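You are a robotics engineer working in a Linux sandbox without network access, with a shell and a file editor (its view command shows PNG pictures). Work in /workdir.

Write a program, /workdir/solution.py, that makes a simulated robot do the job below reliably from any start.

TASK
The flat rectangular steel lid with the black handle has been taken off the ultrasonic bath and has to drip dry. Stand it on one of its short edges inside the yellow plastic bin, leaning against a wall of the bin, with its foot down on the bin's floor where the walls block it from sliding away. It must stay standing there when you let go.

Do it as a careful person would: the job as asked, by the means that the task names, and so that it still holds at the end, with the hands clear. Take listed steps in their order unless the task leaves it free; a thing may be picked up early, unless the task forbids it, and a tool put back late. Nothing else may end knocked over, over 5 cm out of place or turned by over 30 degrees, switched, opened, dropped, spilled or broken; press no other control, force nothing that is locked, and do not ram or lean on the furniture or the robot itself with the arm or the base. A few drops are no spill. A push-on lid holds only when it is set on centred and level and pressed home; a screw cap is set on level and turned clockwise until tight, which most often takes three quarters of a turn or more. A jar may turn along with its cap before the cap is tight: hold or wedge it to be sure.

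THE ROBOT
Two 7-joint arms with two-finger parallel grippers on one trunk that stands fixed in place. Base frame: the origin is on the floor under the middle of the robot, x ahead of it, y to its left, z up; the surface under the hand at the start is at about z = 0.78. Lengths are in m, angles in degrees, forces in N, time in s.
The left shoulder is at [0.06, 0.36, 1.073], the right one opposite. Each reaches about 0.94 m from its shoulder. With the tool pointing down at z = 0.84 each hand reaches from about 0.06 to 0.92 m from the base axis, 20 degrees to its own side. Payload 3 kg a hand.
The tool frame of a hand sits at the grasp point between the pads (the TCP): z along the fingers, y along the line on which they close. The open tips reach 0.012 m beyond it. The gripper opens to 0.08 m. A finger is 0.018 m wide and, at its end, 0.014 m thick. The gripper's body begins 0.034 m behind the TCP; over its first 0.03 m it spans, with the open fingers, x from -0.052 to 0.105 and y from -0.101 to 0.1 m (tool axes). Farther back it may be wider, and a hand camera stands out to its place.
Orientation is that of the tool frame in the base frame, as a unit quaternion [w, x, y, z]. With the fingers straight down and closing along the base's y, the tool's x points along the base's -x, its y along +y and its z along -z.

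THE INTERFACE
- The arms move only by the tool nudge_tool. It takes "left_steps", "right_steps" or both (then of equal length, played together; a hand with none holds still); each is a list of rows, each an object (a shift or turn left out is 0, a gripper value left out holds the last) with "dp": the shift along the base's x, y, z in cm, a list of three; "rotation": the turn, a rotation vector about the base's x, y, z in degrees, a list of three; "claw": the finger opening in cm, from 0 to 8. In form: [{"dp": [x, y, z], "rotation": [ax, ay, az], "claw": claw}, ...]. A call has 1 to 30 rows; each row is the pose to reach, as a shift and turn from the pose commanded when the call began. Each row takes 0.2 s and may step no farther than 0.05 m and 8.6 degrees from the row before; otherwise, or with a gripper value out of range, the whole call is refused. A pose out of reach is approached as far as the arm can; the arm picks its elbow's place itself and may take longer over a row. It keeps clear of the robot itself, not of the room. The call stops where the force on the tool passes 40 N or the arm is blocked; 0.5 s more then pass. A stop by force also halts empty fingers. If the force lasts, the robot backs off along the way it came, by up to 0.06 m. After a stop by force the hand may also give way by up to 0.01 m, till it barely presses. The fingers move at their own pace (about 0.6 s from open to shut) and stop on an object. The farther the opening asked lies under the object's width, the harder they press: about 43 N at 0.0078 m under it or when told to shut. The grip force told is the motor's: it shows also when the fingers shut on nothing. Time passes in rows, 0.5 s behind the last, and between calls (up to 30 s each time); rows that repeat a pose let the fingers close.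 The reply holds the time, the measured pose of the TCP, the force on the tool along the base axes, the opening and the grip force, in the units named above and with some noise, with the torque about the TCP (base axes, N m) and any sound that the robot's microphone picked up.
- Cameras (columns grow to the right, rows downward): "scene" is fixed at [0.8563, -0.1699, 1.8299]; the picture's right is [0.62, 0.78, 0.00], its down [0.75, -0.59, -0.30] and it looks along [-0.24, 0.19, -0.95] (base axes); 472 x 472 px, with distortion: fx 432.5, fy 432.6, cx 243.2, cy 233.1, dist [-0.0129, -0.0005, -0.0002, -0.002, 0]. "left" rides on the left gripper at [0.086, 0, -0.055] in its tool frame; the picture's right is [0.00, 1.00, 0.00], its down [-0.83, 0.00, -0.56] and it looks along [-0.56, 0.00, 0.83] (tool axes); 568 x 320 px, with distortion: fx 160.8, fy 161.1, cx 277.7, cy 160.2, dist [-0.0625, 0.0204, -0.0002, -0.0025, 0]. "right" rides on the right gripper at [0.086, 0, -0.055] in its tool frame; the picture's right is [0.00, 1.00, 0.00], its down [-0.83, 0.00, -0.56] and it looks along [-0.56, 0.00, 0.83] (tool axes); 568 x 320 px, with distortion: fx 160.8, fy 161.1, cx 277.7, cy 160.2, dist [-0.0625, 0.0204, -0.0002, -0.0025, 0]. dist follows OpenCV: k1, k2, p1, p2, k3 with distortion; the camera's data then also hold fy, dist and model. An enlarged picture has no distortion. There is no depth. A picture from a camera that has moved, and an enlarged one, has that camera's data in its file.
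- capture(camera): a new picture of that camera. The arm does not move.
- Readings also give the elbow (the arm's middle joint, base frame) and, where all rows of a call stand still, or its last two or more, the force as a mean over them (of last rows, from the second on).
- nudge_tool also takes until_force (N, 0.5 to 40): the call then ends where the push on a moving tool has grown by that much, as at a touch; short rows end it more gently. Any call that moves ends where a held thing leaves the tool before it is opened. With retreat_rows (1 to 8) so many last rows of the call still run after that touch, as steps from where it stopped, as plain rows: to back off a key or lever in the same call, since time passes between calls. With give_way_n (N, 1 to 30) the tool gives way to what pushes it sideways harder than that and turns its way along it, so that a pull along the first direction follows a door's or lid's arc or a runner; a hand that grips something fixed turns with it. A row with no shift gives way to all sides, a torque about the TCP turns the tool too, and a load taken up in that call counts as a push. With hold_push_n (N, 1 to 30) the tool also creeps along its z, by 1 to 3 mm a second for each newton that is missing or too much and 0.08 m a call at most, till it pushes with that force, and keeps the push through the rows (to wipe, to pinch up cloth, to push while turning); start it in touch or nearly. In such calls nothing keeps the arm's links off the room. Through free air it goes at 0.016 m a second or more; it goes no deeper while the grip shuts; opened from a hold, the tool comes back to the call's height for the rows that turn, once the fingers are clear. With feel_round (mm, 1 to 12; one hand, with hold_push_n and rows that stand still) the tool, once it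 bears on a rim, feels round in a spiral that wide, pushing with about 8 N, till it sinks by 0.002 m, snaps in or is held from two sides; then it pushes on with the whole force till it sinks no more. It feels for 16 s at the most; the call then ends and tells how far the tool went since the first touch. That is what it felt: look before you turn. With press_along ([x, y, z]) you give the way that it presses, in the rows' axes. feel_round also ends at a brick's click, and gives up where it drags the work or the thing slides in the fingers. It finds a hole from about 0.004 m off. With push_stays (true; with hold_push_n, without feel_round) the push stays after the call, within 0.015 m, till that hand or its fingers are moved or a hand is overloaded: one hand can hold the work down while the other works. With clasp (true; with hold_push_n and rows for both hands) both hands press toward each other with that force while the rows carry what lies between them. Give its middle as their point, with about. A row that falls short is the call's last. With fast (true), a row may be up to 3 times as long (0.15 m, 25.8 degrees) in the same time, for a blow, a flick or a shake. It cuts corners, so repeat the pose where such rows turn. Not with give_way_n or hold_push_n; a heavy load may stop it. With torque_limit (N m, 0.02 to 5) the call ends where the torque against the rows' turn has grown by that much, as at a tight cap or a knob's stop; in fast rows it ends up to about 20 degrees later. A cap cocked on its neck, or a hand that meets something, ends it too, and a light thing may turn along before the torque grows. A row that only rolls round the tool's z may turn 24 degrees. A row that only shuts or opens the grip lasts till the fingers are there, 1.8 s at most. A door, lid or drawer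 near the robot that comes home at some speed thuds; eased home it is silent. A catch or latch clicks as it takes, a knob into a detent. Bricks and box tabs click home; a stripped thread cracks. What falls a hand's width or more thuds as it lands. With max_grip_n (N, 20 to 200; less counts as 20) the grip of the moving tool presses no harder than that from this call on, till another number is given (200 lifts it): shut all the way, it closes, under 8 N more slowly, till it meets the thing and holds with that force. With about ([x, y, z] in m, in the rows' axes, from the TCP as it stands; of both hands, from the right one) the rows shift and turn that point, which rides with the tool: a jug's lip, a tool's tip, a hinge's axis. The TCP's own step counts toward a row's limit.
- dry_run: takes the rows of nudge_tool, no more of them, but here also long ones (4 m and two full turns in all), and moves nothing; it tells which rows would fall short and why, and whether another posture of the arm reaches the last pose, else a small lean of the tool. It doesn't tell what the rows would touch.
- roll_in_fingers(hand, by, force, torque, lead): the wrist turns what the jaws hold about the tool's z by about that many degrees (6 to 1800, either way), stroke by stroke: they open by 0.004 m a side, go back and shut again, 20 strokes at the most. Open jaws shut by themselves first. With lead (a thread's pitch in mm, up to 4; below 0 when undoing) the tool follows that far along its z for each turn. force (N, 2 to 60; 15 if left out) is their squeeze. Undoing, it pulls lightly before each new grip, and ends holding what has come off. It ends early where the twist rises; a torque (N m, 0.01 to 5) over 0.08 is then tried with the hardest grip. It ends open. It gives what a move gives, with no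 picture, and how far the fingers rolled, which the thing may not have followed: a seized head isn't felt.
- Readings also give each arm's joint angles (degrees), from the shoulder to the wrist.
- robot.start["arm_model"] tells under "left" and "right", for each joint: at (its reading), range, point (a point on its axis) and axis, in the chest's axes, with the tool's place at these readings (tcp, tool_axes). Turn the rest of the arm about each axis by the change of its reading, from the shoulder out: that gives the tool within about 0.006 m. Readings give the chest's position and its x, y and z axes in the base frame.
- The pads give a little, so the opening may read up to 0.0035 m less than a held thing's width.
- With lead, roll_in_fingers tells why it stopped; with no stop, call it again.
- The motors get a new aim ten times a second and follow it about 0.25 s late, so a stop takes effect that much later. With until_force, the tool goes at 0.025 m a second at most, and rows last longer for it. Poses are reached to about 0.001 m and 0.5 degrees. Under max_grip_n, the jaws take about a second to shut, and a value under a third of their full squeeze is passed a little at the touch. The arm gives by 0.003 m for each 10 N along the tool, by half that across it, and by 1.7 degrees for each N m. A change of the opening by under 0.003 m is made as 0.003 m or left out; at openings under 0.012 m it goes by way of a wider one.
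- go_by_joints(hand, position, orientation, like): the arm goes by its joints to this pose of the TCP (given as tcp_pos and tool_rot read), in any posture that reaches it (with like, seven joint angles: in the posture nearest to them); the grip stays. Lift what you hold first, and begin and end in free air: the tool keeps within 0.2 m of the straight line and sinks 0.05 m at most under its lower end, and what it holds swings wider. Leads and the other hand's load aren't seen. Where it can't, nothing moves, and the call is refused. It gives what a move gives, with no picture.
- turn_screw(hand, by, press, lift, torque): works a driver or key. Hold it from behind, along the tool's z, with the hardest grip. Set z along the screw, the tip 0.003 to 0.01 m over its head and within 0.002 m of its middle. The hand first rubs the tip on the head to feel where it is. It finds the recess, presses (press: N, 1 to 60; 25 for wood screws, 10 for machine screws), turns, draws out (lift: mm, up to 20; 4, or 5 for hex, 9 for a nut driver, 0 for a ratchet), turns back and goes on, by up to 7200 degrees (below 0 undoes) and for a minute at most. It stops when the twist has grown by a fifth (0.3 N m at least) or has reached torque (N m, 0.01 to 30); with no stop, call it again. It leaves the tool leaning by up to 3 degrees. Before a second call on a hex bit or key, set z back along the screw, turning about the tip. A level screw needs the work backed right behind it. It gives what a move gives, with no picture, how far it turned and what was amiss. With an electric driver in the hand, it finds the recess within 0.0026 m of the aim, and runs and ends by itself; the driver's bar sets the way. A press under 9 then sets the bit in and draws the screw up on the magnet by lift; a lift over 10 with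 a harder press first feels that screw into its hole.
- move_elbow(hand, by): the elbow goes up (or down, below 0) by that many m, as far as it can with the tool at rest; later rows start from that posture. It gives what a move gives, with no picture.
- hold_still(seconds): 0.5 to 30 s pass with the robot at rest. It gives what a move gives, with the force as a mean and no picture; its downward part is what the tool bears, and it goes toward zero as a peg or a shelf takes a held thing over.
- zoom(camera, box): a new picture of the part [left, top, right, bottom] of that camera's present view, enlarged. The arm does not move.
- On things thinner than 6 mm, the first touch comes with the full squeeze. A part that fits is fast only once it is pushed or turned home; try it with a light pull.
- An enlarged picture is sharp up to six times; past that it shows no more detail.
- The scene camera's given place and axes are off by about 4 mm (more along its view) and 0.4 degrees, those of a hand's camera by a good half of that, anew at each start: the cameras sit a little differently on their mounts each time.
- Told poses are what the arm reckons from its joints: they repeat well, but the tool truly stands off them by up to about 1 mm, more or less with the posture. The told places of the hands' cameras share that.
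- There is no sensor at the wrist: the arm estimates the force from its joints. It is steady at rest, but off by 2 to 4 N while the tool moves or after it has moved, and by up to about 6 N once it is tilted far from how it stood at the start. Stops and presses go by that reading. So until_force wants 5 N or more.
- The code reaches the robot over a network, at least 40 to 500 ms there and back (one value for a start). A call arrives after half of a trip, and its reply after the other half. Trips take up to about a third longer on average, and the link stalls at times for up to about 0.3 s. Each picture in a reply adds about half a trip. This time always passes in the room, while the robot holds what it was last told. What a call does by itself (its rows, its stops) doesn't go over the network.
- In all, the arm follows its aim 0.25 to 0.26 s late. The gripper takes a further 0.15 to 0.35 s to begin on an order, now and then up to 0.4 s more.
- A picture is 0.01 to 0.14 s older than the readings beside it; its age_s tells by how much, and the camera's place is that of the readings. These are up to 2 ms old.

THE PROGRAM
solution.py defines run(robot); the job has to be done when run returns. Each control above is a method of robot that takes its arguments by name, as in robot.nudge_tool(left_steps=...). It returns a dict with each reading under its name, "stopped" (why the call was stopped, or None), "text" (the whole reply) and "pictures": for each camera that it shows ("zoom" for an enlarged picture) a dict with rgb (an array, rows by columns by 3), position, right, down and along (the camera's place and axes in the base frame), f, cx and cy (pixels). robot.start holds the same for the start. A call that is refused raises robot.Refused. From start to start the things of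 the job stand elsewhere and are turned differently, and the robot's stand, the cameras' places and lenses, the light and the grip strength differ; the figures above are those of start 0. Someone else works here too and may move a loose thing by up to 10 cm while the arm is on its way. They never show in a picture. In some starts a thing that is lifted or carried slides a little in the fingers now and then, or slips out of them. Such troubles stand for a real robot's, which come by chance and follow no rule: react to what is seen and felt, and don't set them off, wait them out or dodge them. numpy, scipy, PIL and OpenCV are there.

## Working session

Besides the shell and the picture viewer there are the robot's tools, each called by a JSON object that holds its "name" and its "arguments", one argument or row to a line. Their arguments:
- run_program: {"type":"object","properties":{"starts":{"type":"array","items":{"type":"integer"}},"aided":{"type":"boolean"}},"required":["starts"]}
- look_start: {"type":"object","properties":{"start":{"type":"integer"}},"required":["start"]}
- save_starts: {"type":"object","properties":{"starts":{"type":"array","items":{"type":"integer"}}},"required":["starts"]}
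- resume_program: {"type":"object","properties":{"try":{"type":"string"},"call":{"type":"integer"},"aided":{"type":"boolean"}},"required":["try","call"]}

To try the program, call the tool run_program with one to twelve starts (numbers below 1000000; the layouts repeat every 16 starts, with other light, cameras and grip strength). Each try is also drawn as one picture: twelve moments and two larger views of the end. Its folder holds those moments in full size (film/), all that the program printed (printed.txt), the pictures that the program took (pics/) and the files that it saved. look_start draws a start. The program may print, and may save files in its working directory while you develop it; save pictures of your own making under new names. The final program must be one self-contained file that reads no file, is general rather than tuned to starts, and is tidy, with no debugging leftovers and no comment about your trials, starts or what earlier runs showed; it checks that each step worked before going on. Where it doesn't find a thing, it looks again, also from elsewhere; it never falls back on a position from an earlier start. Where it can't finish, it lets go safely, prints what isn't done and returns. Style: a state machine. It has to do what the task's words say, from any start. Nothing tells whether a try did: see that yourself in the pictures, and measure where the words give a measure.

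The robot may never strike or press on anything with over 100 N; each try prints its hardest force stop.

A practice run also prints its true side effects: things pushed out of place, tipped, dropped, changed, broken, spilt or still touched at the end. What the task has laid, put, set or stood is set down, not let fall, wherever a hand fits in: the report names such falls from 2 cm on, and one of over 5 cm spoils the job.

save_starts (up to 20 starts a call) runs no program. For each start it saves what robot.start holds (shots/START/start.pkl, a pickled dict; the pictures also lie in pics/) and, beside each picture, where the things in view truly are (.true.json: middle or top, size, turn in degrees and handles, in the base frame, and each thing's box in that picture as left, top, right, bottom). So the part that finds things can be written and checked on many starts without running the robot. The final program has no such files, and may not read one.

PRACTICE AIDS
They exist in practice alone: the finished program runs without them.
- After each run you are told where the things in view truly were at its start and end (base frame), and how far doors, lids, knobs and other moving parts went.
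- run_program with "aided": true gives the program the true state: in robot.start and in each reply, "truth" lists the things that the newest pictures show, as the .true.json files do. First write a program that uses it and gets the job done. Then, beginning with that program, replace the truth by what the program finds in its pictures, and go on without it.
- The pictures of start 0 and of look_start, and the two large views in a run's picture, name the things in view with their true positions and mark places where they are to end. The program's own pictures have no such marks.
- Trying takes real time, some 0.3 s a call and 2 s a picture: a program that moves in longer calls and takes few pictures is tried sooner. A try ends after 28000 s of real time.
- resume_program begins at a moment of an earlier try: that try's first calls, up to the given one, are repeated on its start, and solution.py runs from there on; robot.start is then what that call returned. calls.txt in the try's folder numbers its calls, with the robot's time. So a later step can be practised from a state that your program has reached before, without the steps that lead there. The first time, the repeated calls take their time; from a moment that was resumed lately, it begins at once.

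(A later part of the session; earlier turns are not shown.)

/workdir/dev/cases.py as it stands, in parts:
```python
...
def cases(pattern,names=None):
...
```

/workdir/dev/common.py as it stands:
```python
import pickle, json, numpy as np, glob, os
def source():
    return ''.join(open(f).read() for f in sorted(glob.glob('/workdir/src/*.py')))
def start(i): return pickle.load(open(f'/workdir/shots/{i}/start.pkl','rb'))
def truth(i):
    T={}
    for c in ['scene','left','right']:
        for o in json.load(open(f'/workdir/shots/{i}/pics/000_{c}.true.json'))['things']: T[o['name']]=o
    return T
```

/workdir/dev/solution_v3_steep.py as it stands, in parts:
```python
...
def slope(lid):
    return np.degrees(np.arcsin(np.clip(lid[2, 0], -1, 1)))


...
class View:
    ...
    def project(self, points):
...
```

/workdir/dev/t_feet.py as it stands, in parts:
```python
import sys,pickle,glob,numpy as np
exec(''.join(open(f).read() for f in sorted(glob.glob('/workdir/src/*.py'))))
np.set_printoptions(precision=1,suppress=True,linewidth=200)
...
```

```bash
cd /workdir; sed -n 1,400p src/e_fit.py
```

```text
# ---------------------------------------------------------------- finding the bin and the lid

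# Points along edges of a thing as one camera sees them; out points across the edge, off the thing.
# part names what they belong to, and contrast how they show: "yellow", "dark" or "any".
Edges = namedtuple("Edges", "part contrast points along out")
# match: for each part, the share of its points in sight that lie on an edge of the picture
# offsets: for each camera, how far from the fitted pose the thing seems to it
Fit = namedtuple("Fit", "pose match offsets")

# How far a fit may move a frame: along its x, y, z in m and about them in radians.
ON_BENCH = np.array([0.03, 0.03, 1e-5, 1e-5, 1e-5, 0.3])
IN_FINGERS = np.array([0.012, 0.0015, 0.012, 0.025, 0.15, 0.025])
ON_ITS_FOOT = np.array([0.015, 0.015, 0.002, 0.01, 0.1, 0.15])
ANYWHERE = np.array([0.02, 0.02, 0.02, 0.2, 0.2, 0.2])

# How the lid may have moved in the tool's frame.
SMALL_SLIPS = [turn(Y, angle) for angle in (6, -6, 13, -13)] + [shift(0.012), shift(-0.012), shift(z=0.012)]
LARGE_SLIPS = [turn(Y, angle) for angle in (21, -21, 30, -30)] + [shift(0.026), shift(-0.026)]
# How it may have moved about the middle of its foot, x being the way that it leans.
SETTLINGS = [shift(x) @ turn(Y, angle) for x, angle in ((0, 0), (0, 4), (0.009, 0), (0, -4), (-0.009, 8))]

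ON_EDGE = 0.0018               # m
# The change from pixel to pixel at which an edge counts half.
FAINT = {"yellow": 0.02, "dark": 0.033, "any": 0.008}


def along_line(first, last, count):
    parts = (np.arange(count)[:, None] + 1) / (count + 1)
    return first + parts * (last - first), np.tile(unit(last - first), (count, 1))


def bin_edge_table():
    """The bin's edges: points, directions, and the normals of the two faces that meet there."""
    rows = []
    for axis, sign in product((0, 1), (1, -1)):
        normal, sideways = sign * np.eye(3)[axis], np.eye(3)[1 - axis]
        rim, base = np.append(BIN_RIM_HALF, 0), np.append(BIN_BASE_HALF, 0)
        top = BIN_LIP if (axis, sign) == (1, -1) else BIN_HEIGHT
        wall = unit(normal - Z * (rim - base)[axis] / BIN_HEIGHT)
        count = 14 if axis == 0 else 9
        for half, height, face in ((base + (rim - base) * top / BIN_HEIGHT, top, Z), (base, 0, -Z)):
            points, along = along_line(half * (normal - sideways) + height * Z,
                                       half * (normal + sideways) + height * Z, count)
            rows += [(p, a, wall, face) for p, a in zip(points, along)]
        if axis == 0:
            for end in (Y, -Y):
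                points, along = along_line(base * (normal + end), rim * (normal + end) + BIN_HEIGHT * Z, 6)
                rows += [(p, a, wall, end) for p, a in zip(points, along)]
    return [np.array(column) for column in zip(*rows)]


def handle_curve():
    """Points and directions along the middle of the handle."""
    bar = along_line(np.array([-BAR_HALF + 0.004, 0, BAR_HEIGHT]), np.array([BAR_HALF - 0.004, 0, BAR_HEIGHT]), 11)
    points, along = list(bar[0]), list(bar[1])
    for end in (1, -1):
        for angle in np.radians([30, 60, 90]):
            spoke = np.array([end * np.sin(angle), 0, np.cos(angle)])
            points.append(np.array([end * (BAR_HALF - BAR_BEND), 0, BAR_HEIGHT - BAR_BEND]) + BAR_BEND * spoke)
            along.append(np.cross(spoke, Y))
        points.append(np.array([end * BAR_HALF, 0, 0.009]))
        along.append(Z)
    return np.array(points), np.array(along)


def plate_edge_table():
    """The plate's edges: points, directions, and the normals of the two faces that meet there."""
    half, rows = LID_HALF - LID_BEVEL, []
    for axis, count in enumerate((13, 9, 1)):
        direction, first, second = np.roll(np.eye(3), -axis, axis=0)
        for one, other in product((first, -first), (second, -second)):
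            points, along = along_line(half * (one + other - direction), half * (one + other + direction), count)
            rows += [(p, a, one, other) for p, a in zip(points, along)]
    return [np.array(column) for column in zip(*rows)]


BIN_EDGES, PLATE_EDGES = bin_edge_table(), plate_edge_table()
HANDLE_POINTS, HANDLE_ALONG = handle_curve()
PLATE_RIM = np.array([(x, y, 0) for x, y in product(np.linspace(-1, 1, 9), np.linspace(-1, 1, 7))
                      if max(abs(x), abs(y)) == 1]) * LID_HALF
PLATE_FACE = np.array([(x, y, 1) for x, y in product(np.linspace(-0.88, 0.88, 13), np.linspace(-0.8, 0.8, 9))
                       if max(abs(x), abs(y)) > 0.55]) * LID_HALF


def rotate(pose, vectors):
    return vectors @ np.swapaxes(pose[..., :3, :3], -1, -2)


def bin_outline(view, poses):
    """For one pose or many: edge points, directions, ways out, and which lie on the outline."""
    points = apply(poses, BIN_EDGES[0])
    along, first, second = (rotate(poses, vectors) for vectors in BIN_EDGES[1:])
    sight = view.position - points
    out = unit(np.cross(along, sight))
    out *= np.sign(dot(out, first + second))[..., None]
    return points, along, out, dot(first, sight) * dot(second, sight) < 0


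def bin_edges(view, pose, lid):
    points, along, out, keep = bin_outline(view, pose)
    keep &= view.sees(points)
    if lid is not None:
        keep &= ~view.behind_lid(points, lid)
    sides = np.abs(BIN_EDGES[1][:, 1]) > 0.5
    return [Edges(part, "yellow", points[keep], along[keep], out[keep])
            for part, keep in (("sides", keep & sides), ("ends", keep & ~sides))]


def plate_edges(eye):
    """The plate's edges that show from this point, in the lid's frame."""
    points, along, first, second = PLATE_EDGES
    sight = unit(eye - points)
    out = np.cross(along, sight)
    shows = (np.maximum(dot(first, sight), dot(second, sight)) > 0.1) & (np.linalg.norm(out, axis=1) > 0.25)
    sides = np.abs(along[:, 0]) > 0.5
    return [Edges(part, "any", points[keep], along[keep], unit(out[keep]))
            for part, keep in (("sides", shows & sides), ("ends", shows & ~sides))]


def handle_edges(eye):
    """The outline of the handle from this point, in the lid's frame: its flanks and its two ends."""
    sight = unit(eye - HANDLE_POINTS)
    out = np.cross(HANDLE_ALONG, sight)
    keep = np.linalg.norm(out, axis=1) > 0.5
    out = np.concatenate([unit(out[keep]), -unit(out[keep])])
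    flanks = np.tile(HANDLE_POINTS[keep], (2, 1)) + BAR_RADIUS * out
    tips, ways = [], []
    for end in (X, -X):
        way = unit(end - sight[5] * (end @ sight[5]))
        last = np.argmax(-sight @ way / (sight @ sight[5]))
        for aside in (-0.5, 0.0, 0.5):
            ways.append(unit(way - sight[last] * (way @ sight[last]) + aside * np.cross(way, sight[last])))
            tips.append(HANDLE_POINTS[last] + BAR_RADIUS * ways[-1])
    tips, ways = np.array(tips), np.array(ways)
    return [Edges("handle", "dark", flanks, np.tile(HANDLE_ALONG[keep], (2, 1)), out),
            Edges("ends", "dark", tips, 0.3 * unit(np.cross(ways, eye - tips)), ways)]


def lid_edges(view, pose, bin_pose):
    eye = apply(inverse(pose), view.position[None])[0]
    edges = []
    for part, contrast, points, along, out in plate_edges(eye) + handle_edges(eye):
        points = apply(pose, points)
        keep = view.sees(points)
        if contrast == "dark":
            keep &= ~view.behind_lid(points, pose, 0.003)
        if bin_pose is not None:
            keep &= ~view.behind_bin(points, bin_pose)
        edges.append(Edges(part, contrast, points[keep], rotate(pose, along)[keep], rotate(pose, out)[keep]))
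    return edges


def edge_marks(view, edges, reach):
    """Search the picture across each edge point.

    Gives the offsets in m and the strengths of the likeliest edges, and the size of a pixel there.
    """
    pixels = view.project(edges.points)
    across = (view.project(edges.points + 1e-4 * edges.out) - pixels) / 1e-4
    lengthwise = (view.project(edges.points + 1e-4 * edges.along) - pixels) / 1e-4
    offsets = np.linspace(-reach, reach, 2 * int(reach / 0.0005) + 1)
    spread = np.linspace(-1, 1, 7) * (0.002 if edges.contrast == "dark" else 0.005)
    spots = (pixels[:, None, None] + offsets[:, None, None] * across[:, None, None]
             + spread[:, None] * lengthwise[:, None, None])
    profile = view.sample(view.yellow if edges.contrast == "yellow" else view.light, spots).mean(axis=2)
    pixel = 1 / np.linalg.norm(across, axis=1)
    width = max(np.median(pixel) / 0.0005, 1.0)
    rise = ndimage.gaussian_filter1d(profile, 0.6 * width, axis=1, order=1, mode="nearest") * width
    rise = {"yellow": -rise, "dark": rise, "any": np.abs(rise)}[edges.contrast] / FAINT[edges.contrast]
    peaks = np.where((rise == ndimage.maximum_filter1d(rise, 5, axis=1)) & (rise > 0), rise, 0)
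    peaks[:, [0, -1]] = 0
    best = np.argsort(-peaks, axis=1)[:, :4]
    peaks = np.take_along_axis(peaks, best, axis=1)
    return offsets[best], peaks ** 2 / (1 + peaks ** 2) * np.sqrt(peaks / (peaks[:, :1] + 1e-9)), pixel


def moved(pose, change):
    step = shift(*change[:3])
    step[:3, :3] = Rotation.from_rotvec(change[3:6]).as_matrix()
    return pose @ step


def fit_edges(views, edges_of, pose, freedom, reaches=(0.016, 0.008, 0.005)):
    """Move a frame till a thing's edges lie on edges of the pictures; each camera may be a little off."""
    freedom = np.concatenate([freedom, np.repeat([view.doubt(pose[:3, 3]) for view in views], 3)])
    total, match = np.zeros(len(freedom)), {}
    for reach in reaches:
        found = []
        for index, view in enumerate(views):
            seeming = shift(*total[6:].reshape(-1, 3)[index]) @ pose
            for edges in edges_of(view, seeming):
                if len(edges.points):
                    out = edges.out @ pose[:3, :3]
                    slopes = np.hstack([out, np.cross(apply(inverse(seeming), edges.points), out),
                                        np.kron(np.eye(len(views))[index], edges.out)])
                    found.append((np.full(len(out), edges.part), slopes, *edge_marks(view, edges, reach)))
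        if not found:
            return Fit(pose, {}, {})
        parts, slopes, offsets, strengths, pixel = map(np.concatenate, zip(*found))
        change = np.zeros(len(freedom))
        for blur in np.geomspace(reach / 2, max(reach / 6, 0.001), 8):
            weights = strengths * np.exp(-0.5 * ((offsets - (slopes @ change)[:, None]) / blur) ** 2)
            weights /= (weights.sum(axis=1, keepdims=True) + 0.15) * (0.002 ** 2 + pixel[:, None] ** 2)
            change = np.linalg.solve(slopes.T @ (weights.sum(axis=1)[:, None] * slopes) + np.diag(freedom ** -2.0),
                                     slopes.T @ dot(weights, offsets) - total / freedom ** 2)
        pose, total = moved(pose, change), total + change
        near = np.abs(offsets - (slopes @ change)[:, None]) < ON_EDGE + 0.7 * pixel[:, None]
        hits = (strengths * near).max(axis=1)
        match = {part: (hits[parts == part].sum() + 1) / ((parts == part).sum() + 2) * len(hits) / (len(hits) + 4)
                 for part in set(parts)}
    return Fit(pose, match, dict(zip((view.camera for view in views), total[6:].reshape(-1, 3))))


def score(fit):
    """From 0 to 1; a thing scores well only if all its parts in sight do."""
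    return np.prod(list(fit.match.values())) ** (1 / len(fit.match)) if fit.match else 0.0


def plainness(views, lid, bin_pose):
    """The share of the plate's face in sight that shows no edges, as it should."""
    points = apply(lid, PLATE_FACE)
    around = points[:, None] + 0.005 * rotate(lid, np.array([X, -X, Y, -Y]))
    plain = [False]
    for view in views:
        seen = view.sees(points) & ~view.behind_bin(points, bin_pose)
        plain.extend(np.ptp(view.sample(view.light, view.project(around)), axis=1)[seen] < 0.12)
    return np.mean(plain)


def fit_bin(views, pose, lid=None):
    return fit_edges(views, lambda view, pose: bin_edges(view, pose, lid), pose, ON_BENCH)


def fit_bin_either_way(views, pose, lid):
    """The bin's low front is hard to tell from its back, so the fit turns it round only for a clear gain."""
    same, turned = fit_bin(views, pose, lid), fit_bin(views, pose @ END_FOR_END, lid)
    return turned if score(turned) > score(same) + 0.015 else same


def fit_lid(views, frame, freedom, bin_pose, lid=shift()):
    """Fit the lid by moving a frame in which it has the pose lid."""
    fit = fit_edges(views, lambda view, pose: lid_edges(view, pose @ lid, bin_pose), frame, freedom)
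    return fit._replace(pose=fit.pose @ lid)


def fit_lying_lid(views, pose, bin_pose):
    """The lid where it lies: flat on the bench, unless another pose fits clearly better."""
    free = fit_lid(views, pose, ANYWHERE, bin_pose)
    flat = fit_lid(views, laid_flat(free.pose), ON_BENCH, bin_pose)
    return flat if score(flat) > score(free) - 0.06 else free


def fit_held_lid(views, tool, hold, bin_pose):
    """The lid in the fingers, where it may have slid or swung about the line on which they close."""
    def fit_from(slip):
        return fit_lid(views, tool @ slip, IN_FINGERS, bin_pose, inverse(hold))

    unmoved = fit_from(np.eye(4))
    best = max(map(fit_from, SMALL_SLIPS), key=score)
    if max(score(best), score(unmoved)) < 0.65:
        best = max(best, *map(fit_from, LARGE_SLIPS), key=score)
    return unmoved if score(unmoved) > score(best) - 0.03 else best


def fit_standing_lid(views, poses, bin_pose):
    """The lid near one of these poses: first as if it had settled on its foot, and from there freely."""
    fits = []
    for pose, settled in product(poses, SETTLINGS):
        foot = shift(*apply(pose, LID_POINTS)[1]) @ turn(Z, heading(pose))
        fits.append(fit_lid(views, foot @ settled, ON_ITS_FOOT, bin_pose, inverse(foot) @ pose))
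    return fit_lid(views, max(fits, key=score).pose, ANYWHERE, bin_pose)


def within_reach(points):
    return (np.abs(points[..., 0] - 0.80) < 0.32) & (np.abs(points[..., 1]) < 0.62)


def search_bin(view):
    """The best fit of the bin to the large yellow patches of a picture, or None."""
    labels, count = ndimage.label(ndimage.binary_opening(view.yellow > 0.28, iterations=2))
    sizes = ndimage.sum_labels(np.ones(labels.shape), labels, np.arange(1, count + 1))
    fits = []
    for label in np.argsort(-sizes)[:3] + 1:
        middle = view.at_height(view.rays(np.argwhere(labels == label).mean(axis=0)[::-1]), BENCH_Z + 0.07)[0]
        area = sizes[label - 1] * np.sum((middle - view.position) ** 2) / view.focal.prod()
        if area < 0.006 or not within_reach(middle):
            continue
        steps = np.arange(-0.048, 0.049, 0.012)
        places = np.array([shift(middle[0] + x, middle[1] + y, BENCH_Z) for x, y in product(steps, steps)])
        poses = (places[:, None] @ np.array([turn(Z, yaw) for yaw in range(0, 360, 6)])).reshape(-1, 4, 4)
        points, _, out, outline = bin_outline(view, poses)
        inner, outer = (view.sample(view.yellow, view.project(points + way * 0.008 * out)) > 0.28 for way in (-1, 1))
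        cover = (outline & inner & ~outer).sum(axis=1) / outline.sum(axis=1)
        for pose in poses[np.argsort(-cover)[:4]]:
            fits += [fit_bin([view], pose), fit_bin([view], pose @ END_FOR_END)]
    return max(fits, key=score, default=None)


def dark_bars(view):
    """Rays to the two ends of each dark streak that could be the handle."""
    depth = (view.position[2] - BENCH_Z) / max(-view.axes[2, 2], 0.5)
    size = int(0.014 * view.focal[0] / depth) * 2 + 5
    disc = cv2.getStructuringElement(cv2.MORPH_ELLIPSE, (size, size))
    hollow = cv2.morphologyEx(view.light, cv2.MORPH_BLACKHAT, disc)
    bars = []
    for level in (0.3, 0.55):
        labels, _ = ndimage.label(hollow > level, np.ones((3, 3)))
        for label, part in enumerate(ndimage.find_objects(labels), 1):
            pixels = (np.argwhere(labels[part] == label) + [part[0].start, part[1].start])[:, ::-1].astype(float)
            if len(pixels) < 20:
                continue
            middle = pixels.mean(axis=0)
            axis = np.linalg.eigh(np.cov(pixels.T))[1][:, 1]
            extent = (pixels - middle) @ axis
            rays = view.rays(middle + np.outer([extent.min(), extent.max()], axis))
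            ends = view.at_height(rays, BENCH_Z + 0.05)
            if 0.04 < np.linalg.norm(ends[1] - ends[0]) < 0.14 and within_reach(ends).all() and view.sees(ends).any():
                bars.append(rays)
    return bars


def lids_under_bar(view, rays, heights, pitches, rolls):
    """Poses of the lid that would show its handle's bar along these rays."""
    grid = np.meshgrid(heights, np.radians(pitches), np.radians(rolls))
    heights, pitches, rolls = (part.ravel()[:, None] for part in grid)
    middle = view.at_height(unit(rays.sum(axis=0))[None], heights[:, 0])
    normal = unit(np.cross(*rays))
    level = unit(np.cross(normal, Z))
    x = np.cos(pitches) * level + np.sin(pitches) * np.cross(level, normal)
    y = unit(np.cross(Z, x))
    y = np.cos(rolls) * y + np.sin(rolls) * np.cross(x, y)
    poses = np.tile(np.eye(4), (len(x), 1, 1))
    poses[:, :3] = np.stack([x, y, np.cross(x, y), middle - (BAR_HEIGHT - 0.002) * np.cross(x, y)], axis=-1)
    return poses


def lid_likeness(views, poses):
    """A quick score for many poses: a dark handle on a lighter ground, and edges round the plate."""
    likeness, count = np.zeros(len(poses)), np.full(len(poses), 0.3)
    handle = apply(poses, HANDLE_POINTS)
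    rim = apply(poses, PLATE_RIM)
    for view in views:
        out = unit(np.cross(rotate(poses, HANDLE_ALONG), view.position - handle))
        light = [view.sample(view.light, view.project(handle + way * out)) for way in (0, 0.011, -0.011)]
        dark = np.clip(np.minimum(light[1], light[2]) - light[0], 0, 0.6).mean(axis=1) / 0.6
        steep = ndimage.maximum_filter(ndimage.gaussian_gradient_magnitude(view.light, 1), 3)
        edged = np.minimum(view.sample(steep, view.project(rim)) / 0.03, 1).mean(axis=1)
        seen = view.sees(handle[:, 5]) & (dot(poses[:, :3, 2], view.position - poses[:, :3, 3]) > 0)
        likeness += seen * (dark + 0.7 * edged)
        count += seen
    return likeness / count


def search_flat_lid(view, bin_pose):
    """The best fit of the lid lying on the bench, or None."""
    height = BENCH_Z + LID_HALF[2] + BAR_HEIGHT - 0.002
    poses = [lids_under_bar(view, rays, [height], [0], [0])[0] for rays in dark_bars(view)]
    best = np.argsort(-lid_likeness([view], np.array(poses)))[:6] if poses else []
    return max((fit_lid([view], poses[i], ON_BENCH, bin_pose) for i in best), key=score, default=None)


def search_standing_lid(views, bin_pose):
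    """The best fit of the lid leaning in the bin."""
    poses = [across_corner(bin_pose, corner, stance) for corner, stance in product(BIN_CORNERS, (STANDING, SLID_DOWN))]
    return fit_standing_lid(views, poses, bin_pose)


def search_tilted_lid(views, bin_pose):
    """The best fit of the lid lying anyhow with its handle in sight, or None."""
    guesses = []
    for view in views:
        for rays in dark_bars(view):
            poses = lids_under_bar(view, rays, np.arange(0.80, 0.97, 0.01), range(-60, 61, 10), range(-60, 61, 12))
            lowest = apply(poses, LID_POINTS)[..., 2].min(axis=1)
            poses = poses[(lowest > BENCH_Z - 0.012) & (lowest < BENCH_Z + BIN_HEIGHT + 0.012)]
            scores = lid_likeness(views, poses)
            guesses += [(scores[i], poses[i]) for i in np.argsort(-scores)[:6]]
    guesses.sort(key=lambda guess: -guess[0])
    return max((fit_lid(views, pose, ANYWHERE, bin_pose) for _, pose in guesses[:18]), key=score, default=None)


def bin_guesses(views, last):
    """Poses at which the bin may stand, the cheapest to find first."""
    if last is not None:
        yield last
    yield from (fit.pose for fit in map(search_bin, views) if fit)


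def lid_guesses(views, bin_pose):
    """Poses at which the lid may lie, the cheapest to find first."""
    yield from (fit.pose for fit in (search_flat_lid(view, bin_pose) for view in views) if fit)
    yield search_standing_lid(views, bin_pose).pose
    yield from (fit.pose for fit in [search_tilted_lid(views, bin_pose)] if fit)
```

```bash
cd /workdir; cat dev/draw.py; cat dev/t_bias.py; for d in runs/030* runs/032*; do echo -n "${d:5} "; grep "fit_held_lid\|fit_standing" $d/out.txt | tail -2 | sed 's/.*ERR//' | tr '\n' '|'; echo; done
```

```text
import sys,time; sys.path.insert(0,'/workdir/dev')
from t_vis import *
def overlay(pic,v,items,k=2,label=''):
    im=cv2.resize(np.ascontiguousarray(pic['rgb']),None,fx=k,fy=k,interpolation=cv2.INTER_CUBIC)
    for edges,col in items:
        for e in edges:
            for p in v.project(e.points): cv2.circle(im,tuple(int(round(((c+.5)*k-.5)*16)) for c in p),20,col,-1,cv2.LINE_AA,4)
    cv2.putText(im,label,(4,16),0,.5,(255,255,0),1)
    return im
def sheet(tiles,n,name='z'):
    h=max(t.shape[0] for t in tiles); w=max(t.shape[1] for t in tiles)
    tiles=[np.pad(t,((0,h-t.shape[0]),(0,w-t.shape[1]),(0,0))) for t in tiles]
    while len(tiles)%n: tiles.append(tiles[0]*0)
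    Image.fromarray(np.vstack([np.hstack(tiles[k:k+n]) for k in range(0,len(tiles),n)])).save(f'/workdir/pics/{name}.png')
if __name__=='__main__':
  tiles=[]
  for a in sys.argv[1:]:
    n,tag,cam=a.split(':'); d=glob.glob(f'runs/01*_start{n}')[0]
    s=start(int(n)%16); arms={h:Arm(s,h) for h in HANDS}
    for e in pickle.load(open(glob.glob(d+'/**/log.pkl',recursive=True)[0],'rb')):
        if (e['tag'],e['cam'])!=(tag,cam): continue
        T=e['T']; L=T['bath lid']; Bn=T['parts bin']
        b=shift(*Bn['centre'][:2],0.78)@turn(Z,Bn['yaw'])
        v=View(e['pic'],balls_of(arms,e['joints'])); flat=e['belief'] is None
        lid=shift(*L['centre'][:2],0.783)@turn(Z,L['yaw']) if flat else e['belief']
        l=fit_lid([v],lid,ON_BENCH if flat else ANYWHERE,b)
        tiles.append(overlay(e['pic'],v,[(lid_edges(v,lid,b)+bin_edges(v,b,lid),(0,255,0)),(lid_edges(v,l.pose,b),(255,0,0))],label=a,k=1.5))
  sheet(tiles,2)
import sys,time; sys.path.insert(0,'/workdir/dev')
from t_vis import *
for off in (0,-0.5,0.5):
  R={}
  for i in range(16):
    s=start(i); T=truth(i); arms={h:Arm(s,h) for h in HANDS}
    B=balls_of(arms,{h:s[h+'_joint angles'] for h in HANDS})
    L=T['bath lid']; Bn=T['parts bin']
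    lid=shift(*L['centre'][:2],0.783)@turn(Z,L['yaw']); b=shift(*Bn['centre'][:2],0.78)@turn(Z,Bn['yaw'])
    for cam in ('scene','right','left'):
        v=View(s['pictures'][cam],B); v.centre+=off
        f=fit_bin([v],b,lid); l=fit_lid([v],lid,ON_BENCH,b)
        if bin_score(f)>.5: R.setdefault(cam+' bin',[]).append(err(f.pose,Bn,360))
        if lid_score(l)>.5: R.setdefault(cam+' lid',[]).append(err(l.pose,L))
  print('off',off)
  for k,v in R.items(): print('  ',k,len(v),np.mean(v,0),np.std(v,0))
030_start101  [ 9.2 -4.5 -7.1] -14.6| [ 9.4 -5.5 -9.3] -2.4|
030_start102  [-1.  -2.7  1.5] 4.2| [-0.8 -1.7 -0.7] 3.6|
030_start103  [ 0.2 -0.7  2.5] 2.4| [ 1.  -1.7  1.6] 0.7|
030_start104  [-0.7  2.1  0.3] 0.9| [-1.2  1.   0.2] -1.8|
030_start106  [-0.  -2.3 -3.4] -1.8| [-0.1 -2.5 -2.5] -1.0|
030_start107  [ 6.  -3.7 -6.9] -12.6| [ 4.5 -0.  -3.9] -1.9|
030_start108  [0.  0.8 0.4] 1.9| [0.  0.7 0.7] 2.1|
030_start109  [-0.7 -2.  -0.6] -1.2| [ 0.1 -1.8 -2.7] -2.3|
030_start111  [-4.2  1.6 -3. ] -2.2| [-2.1 -1.5 -2.6] -2.4|
030_start97  [ 0.9  0.8 -3.7] 1.5| [ 0.9  1.1 -2.3] 2.9|
030_start98  [-1.4 -0.6  2.2] -1.9| [-0.9  0.  -2.4] 2.8|
030_start99  [ 2.2  2.1 -3.6] -2.6| [ 4.   1.1 -5.2] 0.3|
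032_start112  [-0.3 -0.6 -0.5] -0.0| [-0.1 -0.7 -0.6] 0.2|
032_start116  [-1.5  0.4 -5.9] 0.6| [-0.6  0.8 -4.5] 0.5|
032_start117  [ 1.9 -2.  -5.4] -3.7| [ 2.3 -3.4 -5.4] -7.5|
032_start118  [ 1.4 -1.7  1.3] 1.1| [ 0.6 -0.6 -2. ] 1.3|
032_start120  [-3.9  1.  -0.5] -4.3| [-2.6  1.5 -1.5] -3.2|
032_start123  [ 3.6 -0.4 -1.3] 1.5| [ 1.7  0.1 -0.7] 2.1|
032_start126  [ 0.  -1.6 -2. ] -4.7| [ 0.5 -1.3 -1.6] -5.1|
032_start127  [-1.7  0.8 -4.4] -2.0| [-0.2 -0.6 -3.3] -3.4|
032_start2003  [ 1.4 -1.  -0.4] 2.5| [ 3.4 -0.7 -4.2] 0.3|
032_start76  [ 0.2  0.2 -1.6] -0.4| [ 1.9 -1.1  0. ] -1.8|
```

```bash
cd /workdir; cat src/d_view.py
```

```text
# ---------------------------------------------------------------- pictures

# correction: what to add to a camera's told place; metres, radians: how far it may still be off
Mount = namedtuple("Mount", "correction metres radians")


class View:
    """A picture with its camera, and the balls (x, y, z, radius) of the arms that may hide things in it."""

    def __init__(self, camera, picture, balls, mount):
        self.camera, self.mount = camera, mount
        self.position = np.array(picture["position"], float) + mount.correction
        self.axes = np.array([picture["right"], picture["down"], picture["along"]], float)
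        self.focal = np.array([picture["f"], picture.get("fy", picture["f"])], float)
        self.centre = np.array([picture["cx"], picture["cy"]], float) - 0.5
        self.dist = np.array(picture.get("dist", np.zeros(5)), float)
        self.size = np.array(picture["rgb"].shape[1::-1])
        self.balls = balls[np.linalg.norm(balls[:, :3] - self.position, axis=1) > balls[:, 3] + 0.012]
        rgb = cv2.GaussianBlur(np.asarray(picture["rgb"], np.float32), (0, 0), 0.9)
        self.light = np.log(rgb.mean(axis=2) + 12)
        self.yellow = (np.minimum(rgb[..., 0], 1.15 * rgb[..., 1]) - rgb[..., 2]) / (rgb.max(axis=2) + 20)

    def doubt(self, point):
        """How far off a thing at this point may seem, given how the camera sits on its mount."""
        return np.hypot(self.mount.metres, self.mount.radians * np.linalg.norm(point - self.position))

    def project(self, points):
        local = (points - self.position) @ self.axes.T
        x, y = np.moveaxis(np.clip(local[..., :2] / np.maximum(local[..., 2:], 1e-3), -4, 4), -1, 0)
        k1, k2, p1, p2, k3 = self.dist
        r2 = x * x + y * y
        gain = 1 + r2 * (k1 + r2 * (k2 + r2 * k3))
        return self.centre + self.focal * np.stack([x * gain + 2 * p1 * x * y + p2 * (r2 + 2 * x * x),
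                                                    y * gain + p1 * (r2 + 2 * y * y) + 2 * p2 * x * y], axis=-1)

    def rays(self, pixels):
        flat = (np.reshape(pixels, (-1, 1, 2)) - self.centre) / self.focal
        flat = cv2.undistortPoints(flat, np.eye(3), self.dist).reshape(-1, 2)
        return unit(np.column_stack([flat, np.ones(len(flat))]) @ self.axes)

    def at_height(self, rays, height):
        return self.position + rays * ((height - self.position[2]) / np.minimum(rays[..., 2], -1e-3))[..., None]

    def sample(self, image, pixels):
        return ndimage.map_coordinates(image, [pixels[..., 1], pixels[..., 0]], order=1, mode="nearest")

    def frames(self, points):
        pixels = self.project(points)
        ahead = (points - self.position) @ self.axes[2] > 0.02
        return ahead & np.all((pixels > 3) & (pixels < self.size - 4), axis=-1)

    def sees(self, points):
        """Which points lie in the picture and not behind an arm."""
        rays = points - self.position
        length = np.linalg.norm(rays, axis=-1, keepdims=True)
        centres = self.balls[:, :3] - self.position
        along = (rays / length) @ centres.T
        hidden = (along > 0) & (along < length) & (dot(centres, centres) - along ** 2 < self.balls[:, 3] ** 2)
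        return self.frames(points) & ~hidden.any(axis=-1)

    def crossing(self, points, frame, axis, level):
        """Where the lines of sight to the points pass a plane of the frame, and whether they do."""
        back = inverse(frame)
        ends, eye = apply(back, points), apply(back, self.position[None])[0]
        part = (level - eye[axis]) / (ends[..., axis] - eye[axis] + 1e-12)
        return eye + part[..., None] * (ends - eye), (part > 0) & (part < 1)

    def behind_lid(self, points, lid, margin=0.006):
        hidden = np.zeros(points.shape[:-1], bool)
        for face in (1, -1):
            spot, passes = self.crossing(points, lid, 2, face * (LID_HALF[2] + margin / 4))
            hidden |= passes & np.all(np.abs(spot[..., :2]) < LID_HALF[:2] + margin, axis=-1)
        return hidden

    def behind_bin(self, points, bin_pose):
        hidden = np.zeros(points.shape[:-1], bool)
        for axis, sign in product((0, 1), (1, -1)):
            spot, passes = self.crossing(points, bin_pose, axis, sign * BIN_RIM_HALF[axis])
            top = BIN_LIP if (axis, sign) == (1, -1) else BIN_HEIGHT
            hidden |= passes & (np.abs(spot[..., 1 - axis]) < BIN_RIM_HALF[1 - axis]) & (spot[..., 2] < top + 0.003)
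        return hidden

    def box(self, points):
        """The part of the picture round these points, or None if there is too little of it."""
        pixels = self.project(points)
        low = np.clip(pixels.min(axis=0), 0, self.size).astype(int)
        high = np.clip(pixels.max(axis=0), 0, self.size).astype(int)
        return [*map(int, low), *map(int, high)] if (high - low).min() > 24 else None


class Bench:
    """The bench from above: where its front edge runs, and how far it is to the nearest other thing."""

    CELL = 0.004
    LOW, HIGH = np.array([0.40, -0.70]), np.array([1.20, 0.70])

    def __init__(self, view, bin_pose, lid):
        x, y = np.meshgrid(*map(np.arange, self.LOW, self.HIGH, [self.CELL] * 2), indexing="ij")
        points = np.stack([x, y, np.full(x.shape, BENCH_Z)], axis=-1)
        seen = view.sees(points) & ~view.behind_lid(points, lid)
        seen &= ~view.behind_bin(points, bin_pose)
        seen &= box_distance(apply(inverse(bin_pose), points)[..., :2], BIN_RIM_HALF) > 0
        seen = ndimage.binary_erosion(seen, iterations=4)
        light = view.sample(view.light, view.project(points))
        step = np.abs(ndimage.gaussian_filter(light, (0.8, 3), order=(1, 0)))
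        line = (np.minimum(step, 0.02) * seen).sum(axis=1) / (seen.sum(axis=1) + 30)
        front = x[:, 0] < min(bin_pose[0, 3], lid[0, 3]) - 0.02
        self.edge = x[np.argmax(ndimage.uniform_filter1d(line, 3) * front), 0]
        things = (ndimage.gaussian_gradient_magnitude(light, 1) > 0.09) & seen & (x > self.edge + 0.02)
        things = ndimage.binary_opening(ndimage.binary_closing(things, iterations=3))
        tall = things & (x > self.edge + LOW_DEPTH)
        self.maps = np.stack([ndimage.distance_transform_edt(~marked) * self.CELL if marked.any() else np.ones(x.shape)
                              for marked in (things, tall)], axis=-1)

    def distances(self, points):
        """Level distances to the nearest thing, and to the nearest one that may be tall."""
        cells = np.clip(np.rint((points[..., :2] - self.LOW) / self.CELL).astype(int), 0,
                        np.array(self.maps.shape[:2]) - 1)
        return np.moveaxis(self.maps[cells[..., 0], cells[..., 1]], -1, 0)

    def gap(self, points):
        anything, tall = self.distances(points)
        return np.minimum(np.hypot(anything, np.maximum(points[..., 2] - LOW_THINGS_Z, 0)), tall)
```

```bash
cd /workdir; python3 dev/cases.py 055_start2117:56:held 055_start2117:70:standing; python3 -c "
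from PIL import Image; print(Image.open('pics/z.png').size)"
```

```text
(2046, 1132)
```

View /workdir/pics/z.png

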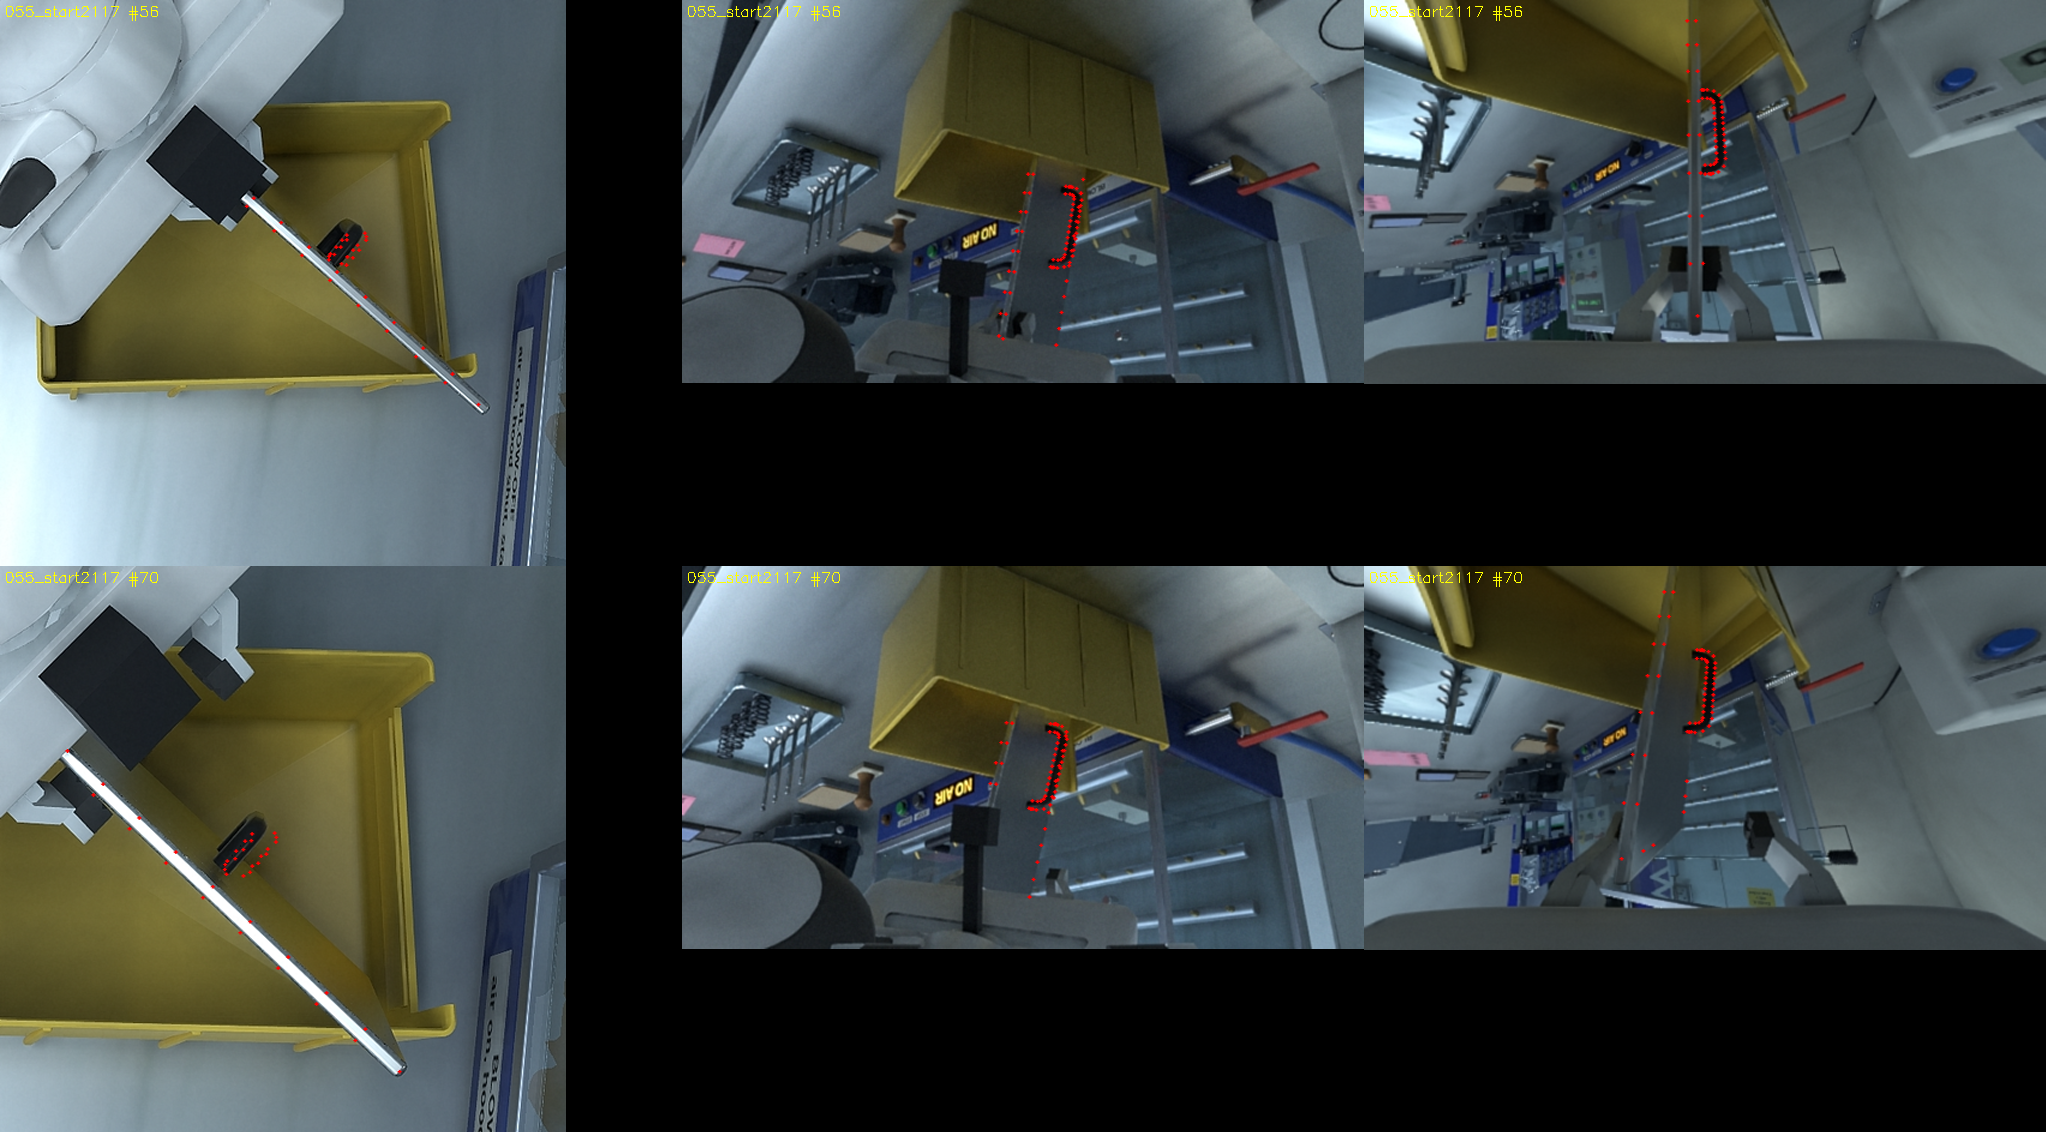

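```bash
cd /workdir; head -30 dev/t_vis.py; cat > dev/t_inplane.py <<'E'
import sys; sys.path.insert(0,'/workdir/dev')
from cases import *
import draw, t_vis
def held_cases(pats):
    out=[]
    for p in pats:
        last={}
        for c in cases(p,('fit_held_lid',)):
            T=c['T'].get('bath lid')
            if T and slope(c['pose'])>70 and c['pose'][2,3]<0.94 and len(c['views'])==3:
                last.setdefault(c['run'],[]).append(c)
        for r,l in last.items(): out+=l[:2]
    return out
if __name__=='__main__':
    C=held_cases(['027*','028*','029*','030*','032*','033*','046*','047*','049*','050*','055*'])
    for c in C: c.pop('V')
    pickle.dump(C,open('/workdir/dev/held.pkl','wb')); print(len(C), sorted({c['run'] for c in C})); print(C[-1]['T']['bath lid'])
E
python3 dev/t_inplane.py; ls -la dev/held.pkl
```

```text
import sys,time; sys.path.insert(0,'/workdir/dev')
from common import *
exec(source())
from PIL import Image
np.set_printoptions(precision=1,suppress=True,linewidth=200)
def balls_of(arms,J,W=None):
    out=[]
    for h in HANDS:
        j=np.radians(J[h])[None]; f=finger_balls(W[h] if W else 0.03)
        out+=[np.column_stack([arms[h].balls(j)[0],BALL_RADII]),np.column_stack([apply(arms[h].forward(j)[0][0],f[:,:3]),f[:,3]])]
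    return np.concatenate(out)
def mk(cam,pic,B): return View(cam,pic,B,Mount(0,0.004,0.007) if cam=='scene' else Mount(0,0.0018,0.005))
def err(P,T,mod=180): return np.round([*(1000*(P[:2,3]-T['centre'][:2])),(heading(P)-T['yaw']+mod/2)%mod-mod/2],1)
def ms(f): return '/'.join(f'{f.match.get(k,-1):.2f}' for k in ('handle','sides','ends'))
if __name__=='__main__':
  for i in map(int,sys.argv[1:]):
    s=start(i); T=truth(i); arms={h:Arm(s,h) for h in HANDS}
    B=balls_of(arms,{h:s[h+'_joint angles'] for h in HANDS},{h:.08 for h in HANDS})
    out=[i]; V=[mk(c,s['pictures'][c],B) for c in ('scene','right','left')]; t=time.time()
    for v in V:
        b=search_bin(v); l=search_flat_lid(v,b and b.pose)
        if b: b=max((fit_bin(V,b.pose@e) for e in (np.eye(4),END_FOR_END)),key=score)
        if l: l=fit_lid(V,l.pose,ON_BENCH,b and b.pose)
        out+=['|',v.camera[0]]+(['B',err(b.pose,T['parts bin'],360),f'{score(b):.2f}'] if b else ['noB'])+(['L',err(l.pose,T['bath lid']),ms(l)] if l else ['noL'])
    print(*out,f'{time.time()-t:.1f}s',flush=True)
97 ['027_start68', '027_start71', '027_start72', '027_start73', '027_start74', '027_start75', '027_start77', '027_start79', '028_start72', '028_start76', '028_start78', '028_start80', '028_start81', '028_start82', '028_start83', '028_start85', '029_start86', '029_start89', '029_start92', '029_start94', '030_start101', '030_start102', '030_start103', '030_start104', '030_start106', '030_start107', '030_start108', '030_start109', '030_start111', '030_start97', '030_start98', '030_start99', '032_start112', '032_start116', '032_start117', '032_start118', '032_start120', '032_start123', '032_start126', '032_start127', '032_start2003', '032_start76', '033_start2003', '046_start2071', '047_start2071', '049_start2071', '050_start2077',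 '055_start2117', '055_start2118']
{'name': 'bath lid', 'centre': [0.779, 0.064, 0.929], 'size': [0.262, 0.168, 0.031], 'yaw': 65.0, 'tilt': 79, 'foot_top_z': [0.795, 1.062], 'handles': [[0.784, 0.073, 0.931]]}
-rw-r--r-- 1 agent agent 171333034 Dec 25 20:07 dev/held.pkl
```

```bash
cd /workdir; cat > dev/t_inplane2.py <<'E'
import sys,pickle,glob,os,numpy as np
sys.path.insert(0,'/workdir/dev')
SRC=''.join(open(f).read() for f in sorted(glob.glob('/workdir/src/*.py')))
np.set_printoptions(precision=1,suppress=True,linewidth=200)
C=pickle.load(open('/workdir/dev/held.pkl','rb'))
def load(subs=()):
    s=SRC
    for a,b in subs:
        assert s.count(a)==1,(a,s.count(a)); s=s.replace(a,b)
    G={}; exec(s,G); return G
G0=load()
def true_pose(c):
    T=c['T']['bath lid']; n=c['pose'][:3,2]
    y=np.radians(T['yaw']); side=np.array([-np.sin(y),np.cos(y),0])
    x=np.cross(side,n); x/=np.linalg.norm(x); x*=np.sign(x[2])
    P=np.eye(4); P[:3,0]=x; P[:3,2]=n; P[:3,1]=np.cross(n,x); P[:3,3]=np.array(T['centre'])-0.0125*n
    return P
def errs(c,P):
    D=np.linalg.inv(true_pose(c))@P
    return np.array([1000*D[0,3],1000*D[1,3],np.degrees(np.arctan2(D[1,0],D[0,0])),1000*(D[1,3]-.131*D[1,0])])
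def views(G,c): return [G['View'](cam,p,b,G['Mount'](*m)) for (cam,i,b,m),p in zip(c['views'],c['pics'])]
def evaluate(G,sel=None,show=False):
    E=[]
    for c in C:
        if sel and not sel(c): continue
        if 'VV' not in c: c['VV']=views(G0,c)
        V=c['VV']
        for v in V: v.__class__=G['View']
        tool,hold,b=c['args']
        f=G['fit_lid'](V,tool,G['IN_FINGERS'],b,np.linalg.inv(hold)) if not FULL else G['fit_held_lid'](V,tool,hold,b)
        e=errs(c,f.pose); E.append([*e,G['score'](f)])
        if show: print(c['run'],c['n'],e,f"{G['score'](f):.2f}",np.round(hold[:2,3]*1000))
    return np.array(E)
FULL=True
def line(E): return f'len {E[:,0].mean():.1f}±{E[:,0].std():.1f} lat rms {np.sqrt((E[:,1]**2).mean()):.1f} roll rms {np.sqrt((E[:,2]**2).mean()):.2f} foot rms {np.sqrt((E[:,3]**2).mean()):.1f} max {np.abs(E[:,3]).max():.1f} n>7 {(np.abs(E[:,3])>7).sum()} score {E[:,4].mean():.3f}'
if __name__=='__main__':
    E=np.array([[*errs(c,c['pose']),0] for c in C]); print('logged',line(E))
    for c,e in zip(C,E):
        if abs(e[3])>6: print(c['run'],c['n'],e[:4],np.round(c['args'][1][:2,3]*1000))
E
python3 dev/t_inplane2.py
```

```text
logged len -2.2±2.2 lat rms 2.8 roll rms 0.91 foot rms 4.4 max 14.9 n>7 8 score 0.000
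028_start85 52 [-6.9  5.4 -0.7  6.9] [115. -68.]
028_start85 57 [-7.9  6.9 -1.8 11. ] [118. -69.]
030_start101 52 [-6.7 10.1 -2.1 14.9] [120. -72.]
030_start101 57 [-8.9 11.1 -0.5 12.2] [123. -70.]
030_start107 52 [-6.4  6.6 -1.6 10.4] [119. -67.]
032_start117 72 [-4.9  3.7 -1.5  7.1] [114. -67.]
055_start2117 52 [-4.1  5.3 -3.6 13.6] [116. -68.]
055_start2117 56 [-4.3  5.9 -3.9 14.9] [120. -63.]
055_start2118 79 [-2.5  4.1 -1.5  7.5] [115.   1.]
```

```bash
cd /workdir; cat > dev/t_inplane3.py <<'E'
from t_inplane2 import *
import cv2
from PIL import Image
tiles=[]
want=[('055_start2117',56),('030_start101',52),('028_start85',57),('030_start107',52),('055_start2118',79),('032_start112',None)]
for r,n in want:
    c=[c for c in C if c['run']==r and (n is None or c['n']==n)][0]
    V=views(G0,c); tool=c['args'][0]
    i=int(np.argmin([np.linalg.norm(v.position-tool[:3,3]) for v in V])); v=V[i]
    P=true_pose(c)
    px=v.project(G0['apply'](P,G0['HANDLE_POINTS'])); m=px.mean(0); h=int(max(np.ptp(px,axis=0))*0.7)+4; k=420/(2*h)
    M=np.array([[k,0,-(m[0]-h)*k],[0,k,-(m[1]-h)*k]])
    im=cv2.warpAffine(np.ascontiguousarray(c['pics'][i]['rgb']),M,(420,420),flags=cv2.INTER_CUBIC)
    im=np.clip(im.astype(float)*1.8,0,255).astype(np.uint8)
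    for pose,col in ((P,(0,255,0)),(c['pose'],(255,0,0))):
        for e in G0['lid_edges'](v,pose,None):
            for p in v.project(e.points): cv2.circle(im,tuple(int(round(x*16)) for x in M@np.append(p,1)),32,col,-1,cv2.LINE_AA,4)
    cv2.putText(im,r,(4,16),0,.5,(255,255,0),1); tiles.append(im)
Image.fromarray(np.vstack([np.hstack(tiles[:3]),np.hstack(tiles[3:])])).save('/workdir/pics/z.png')
E
cd dev; python3 t_inplane3.py
```

```text
(no output)
```

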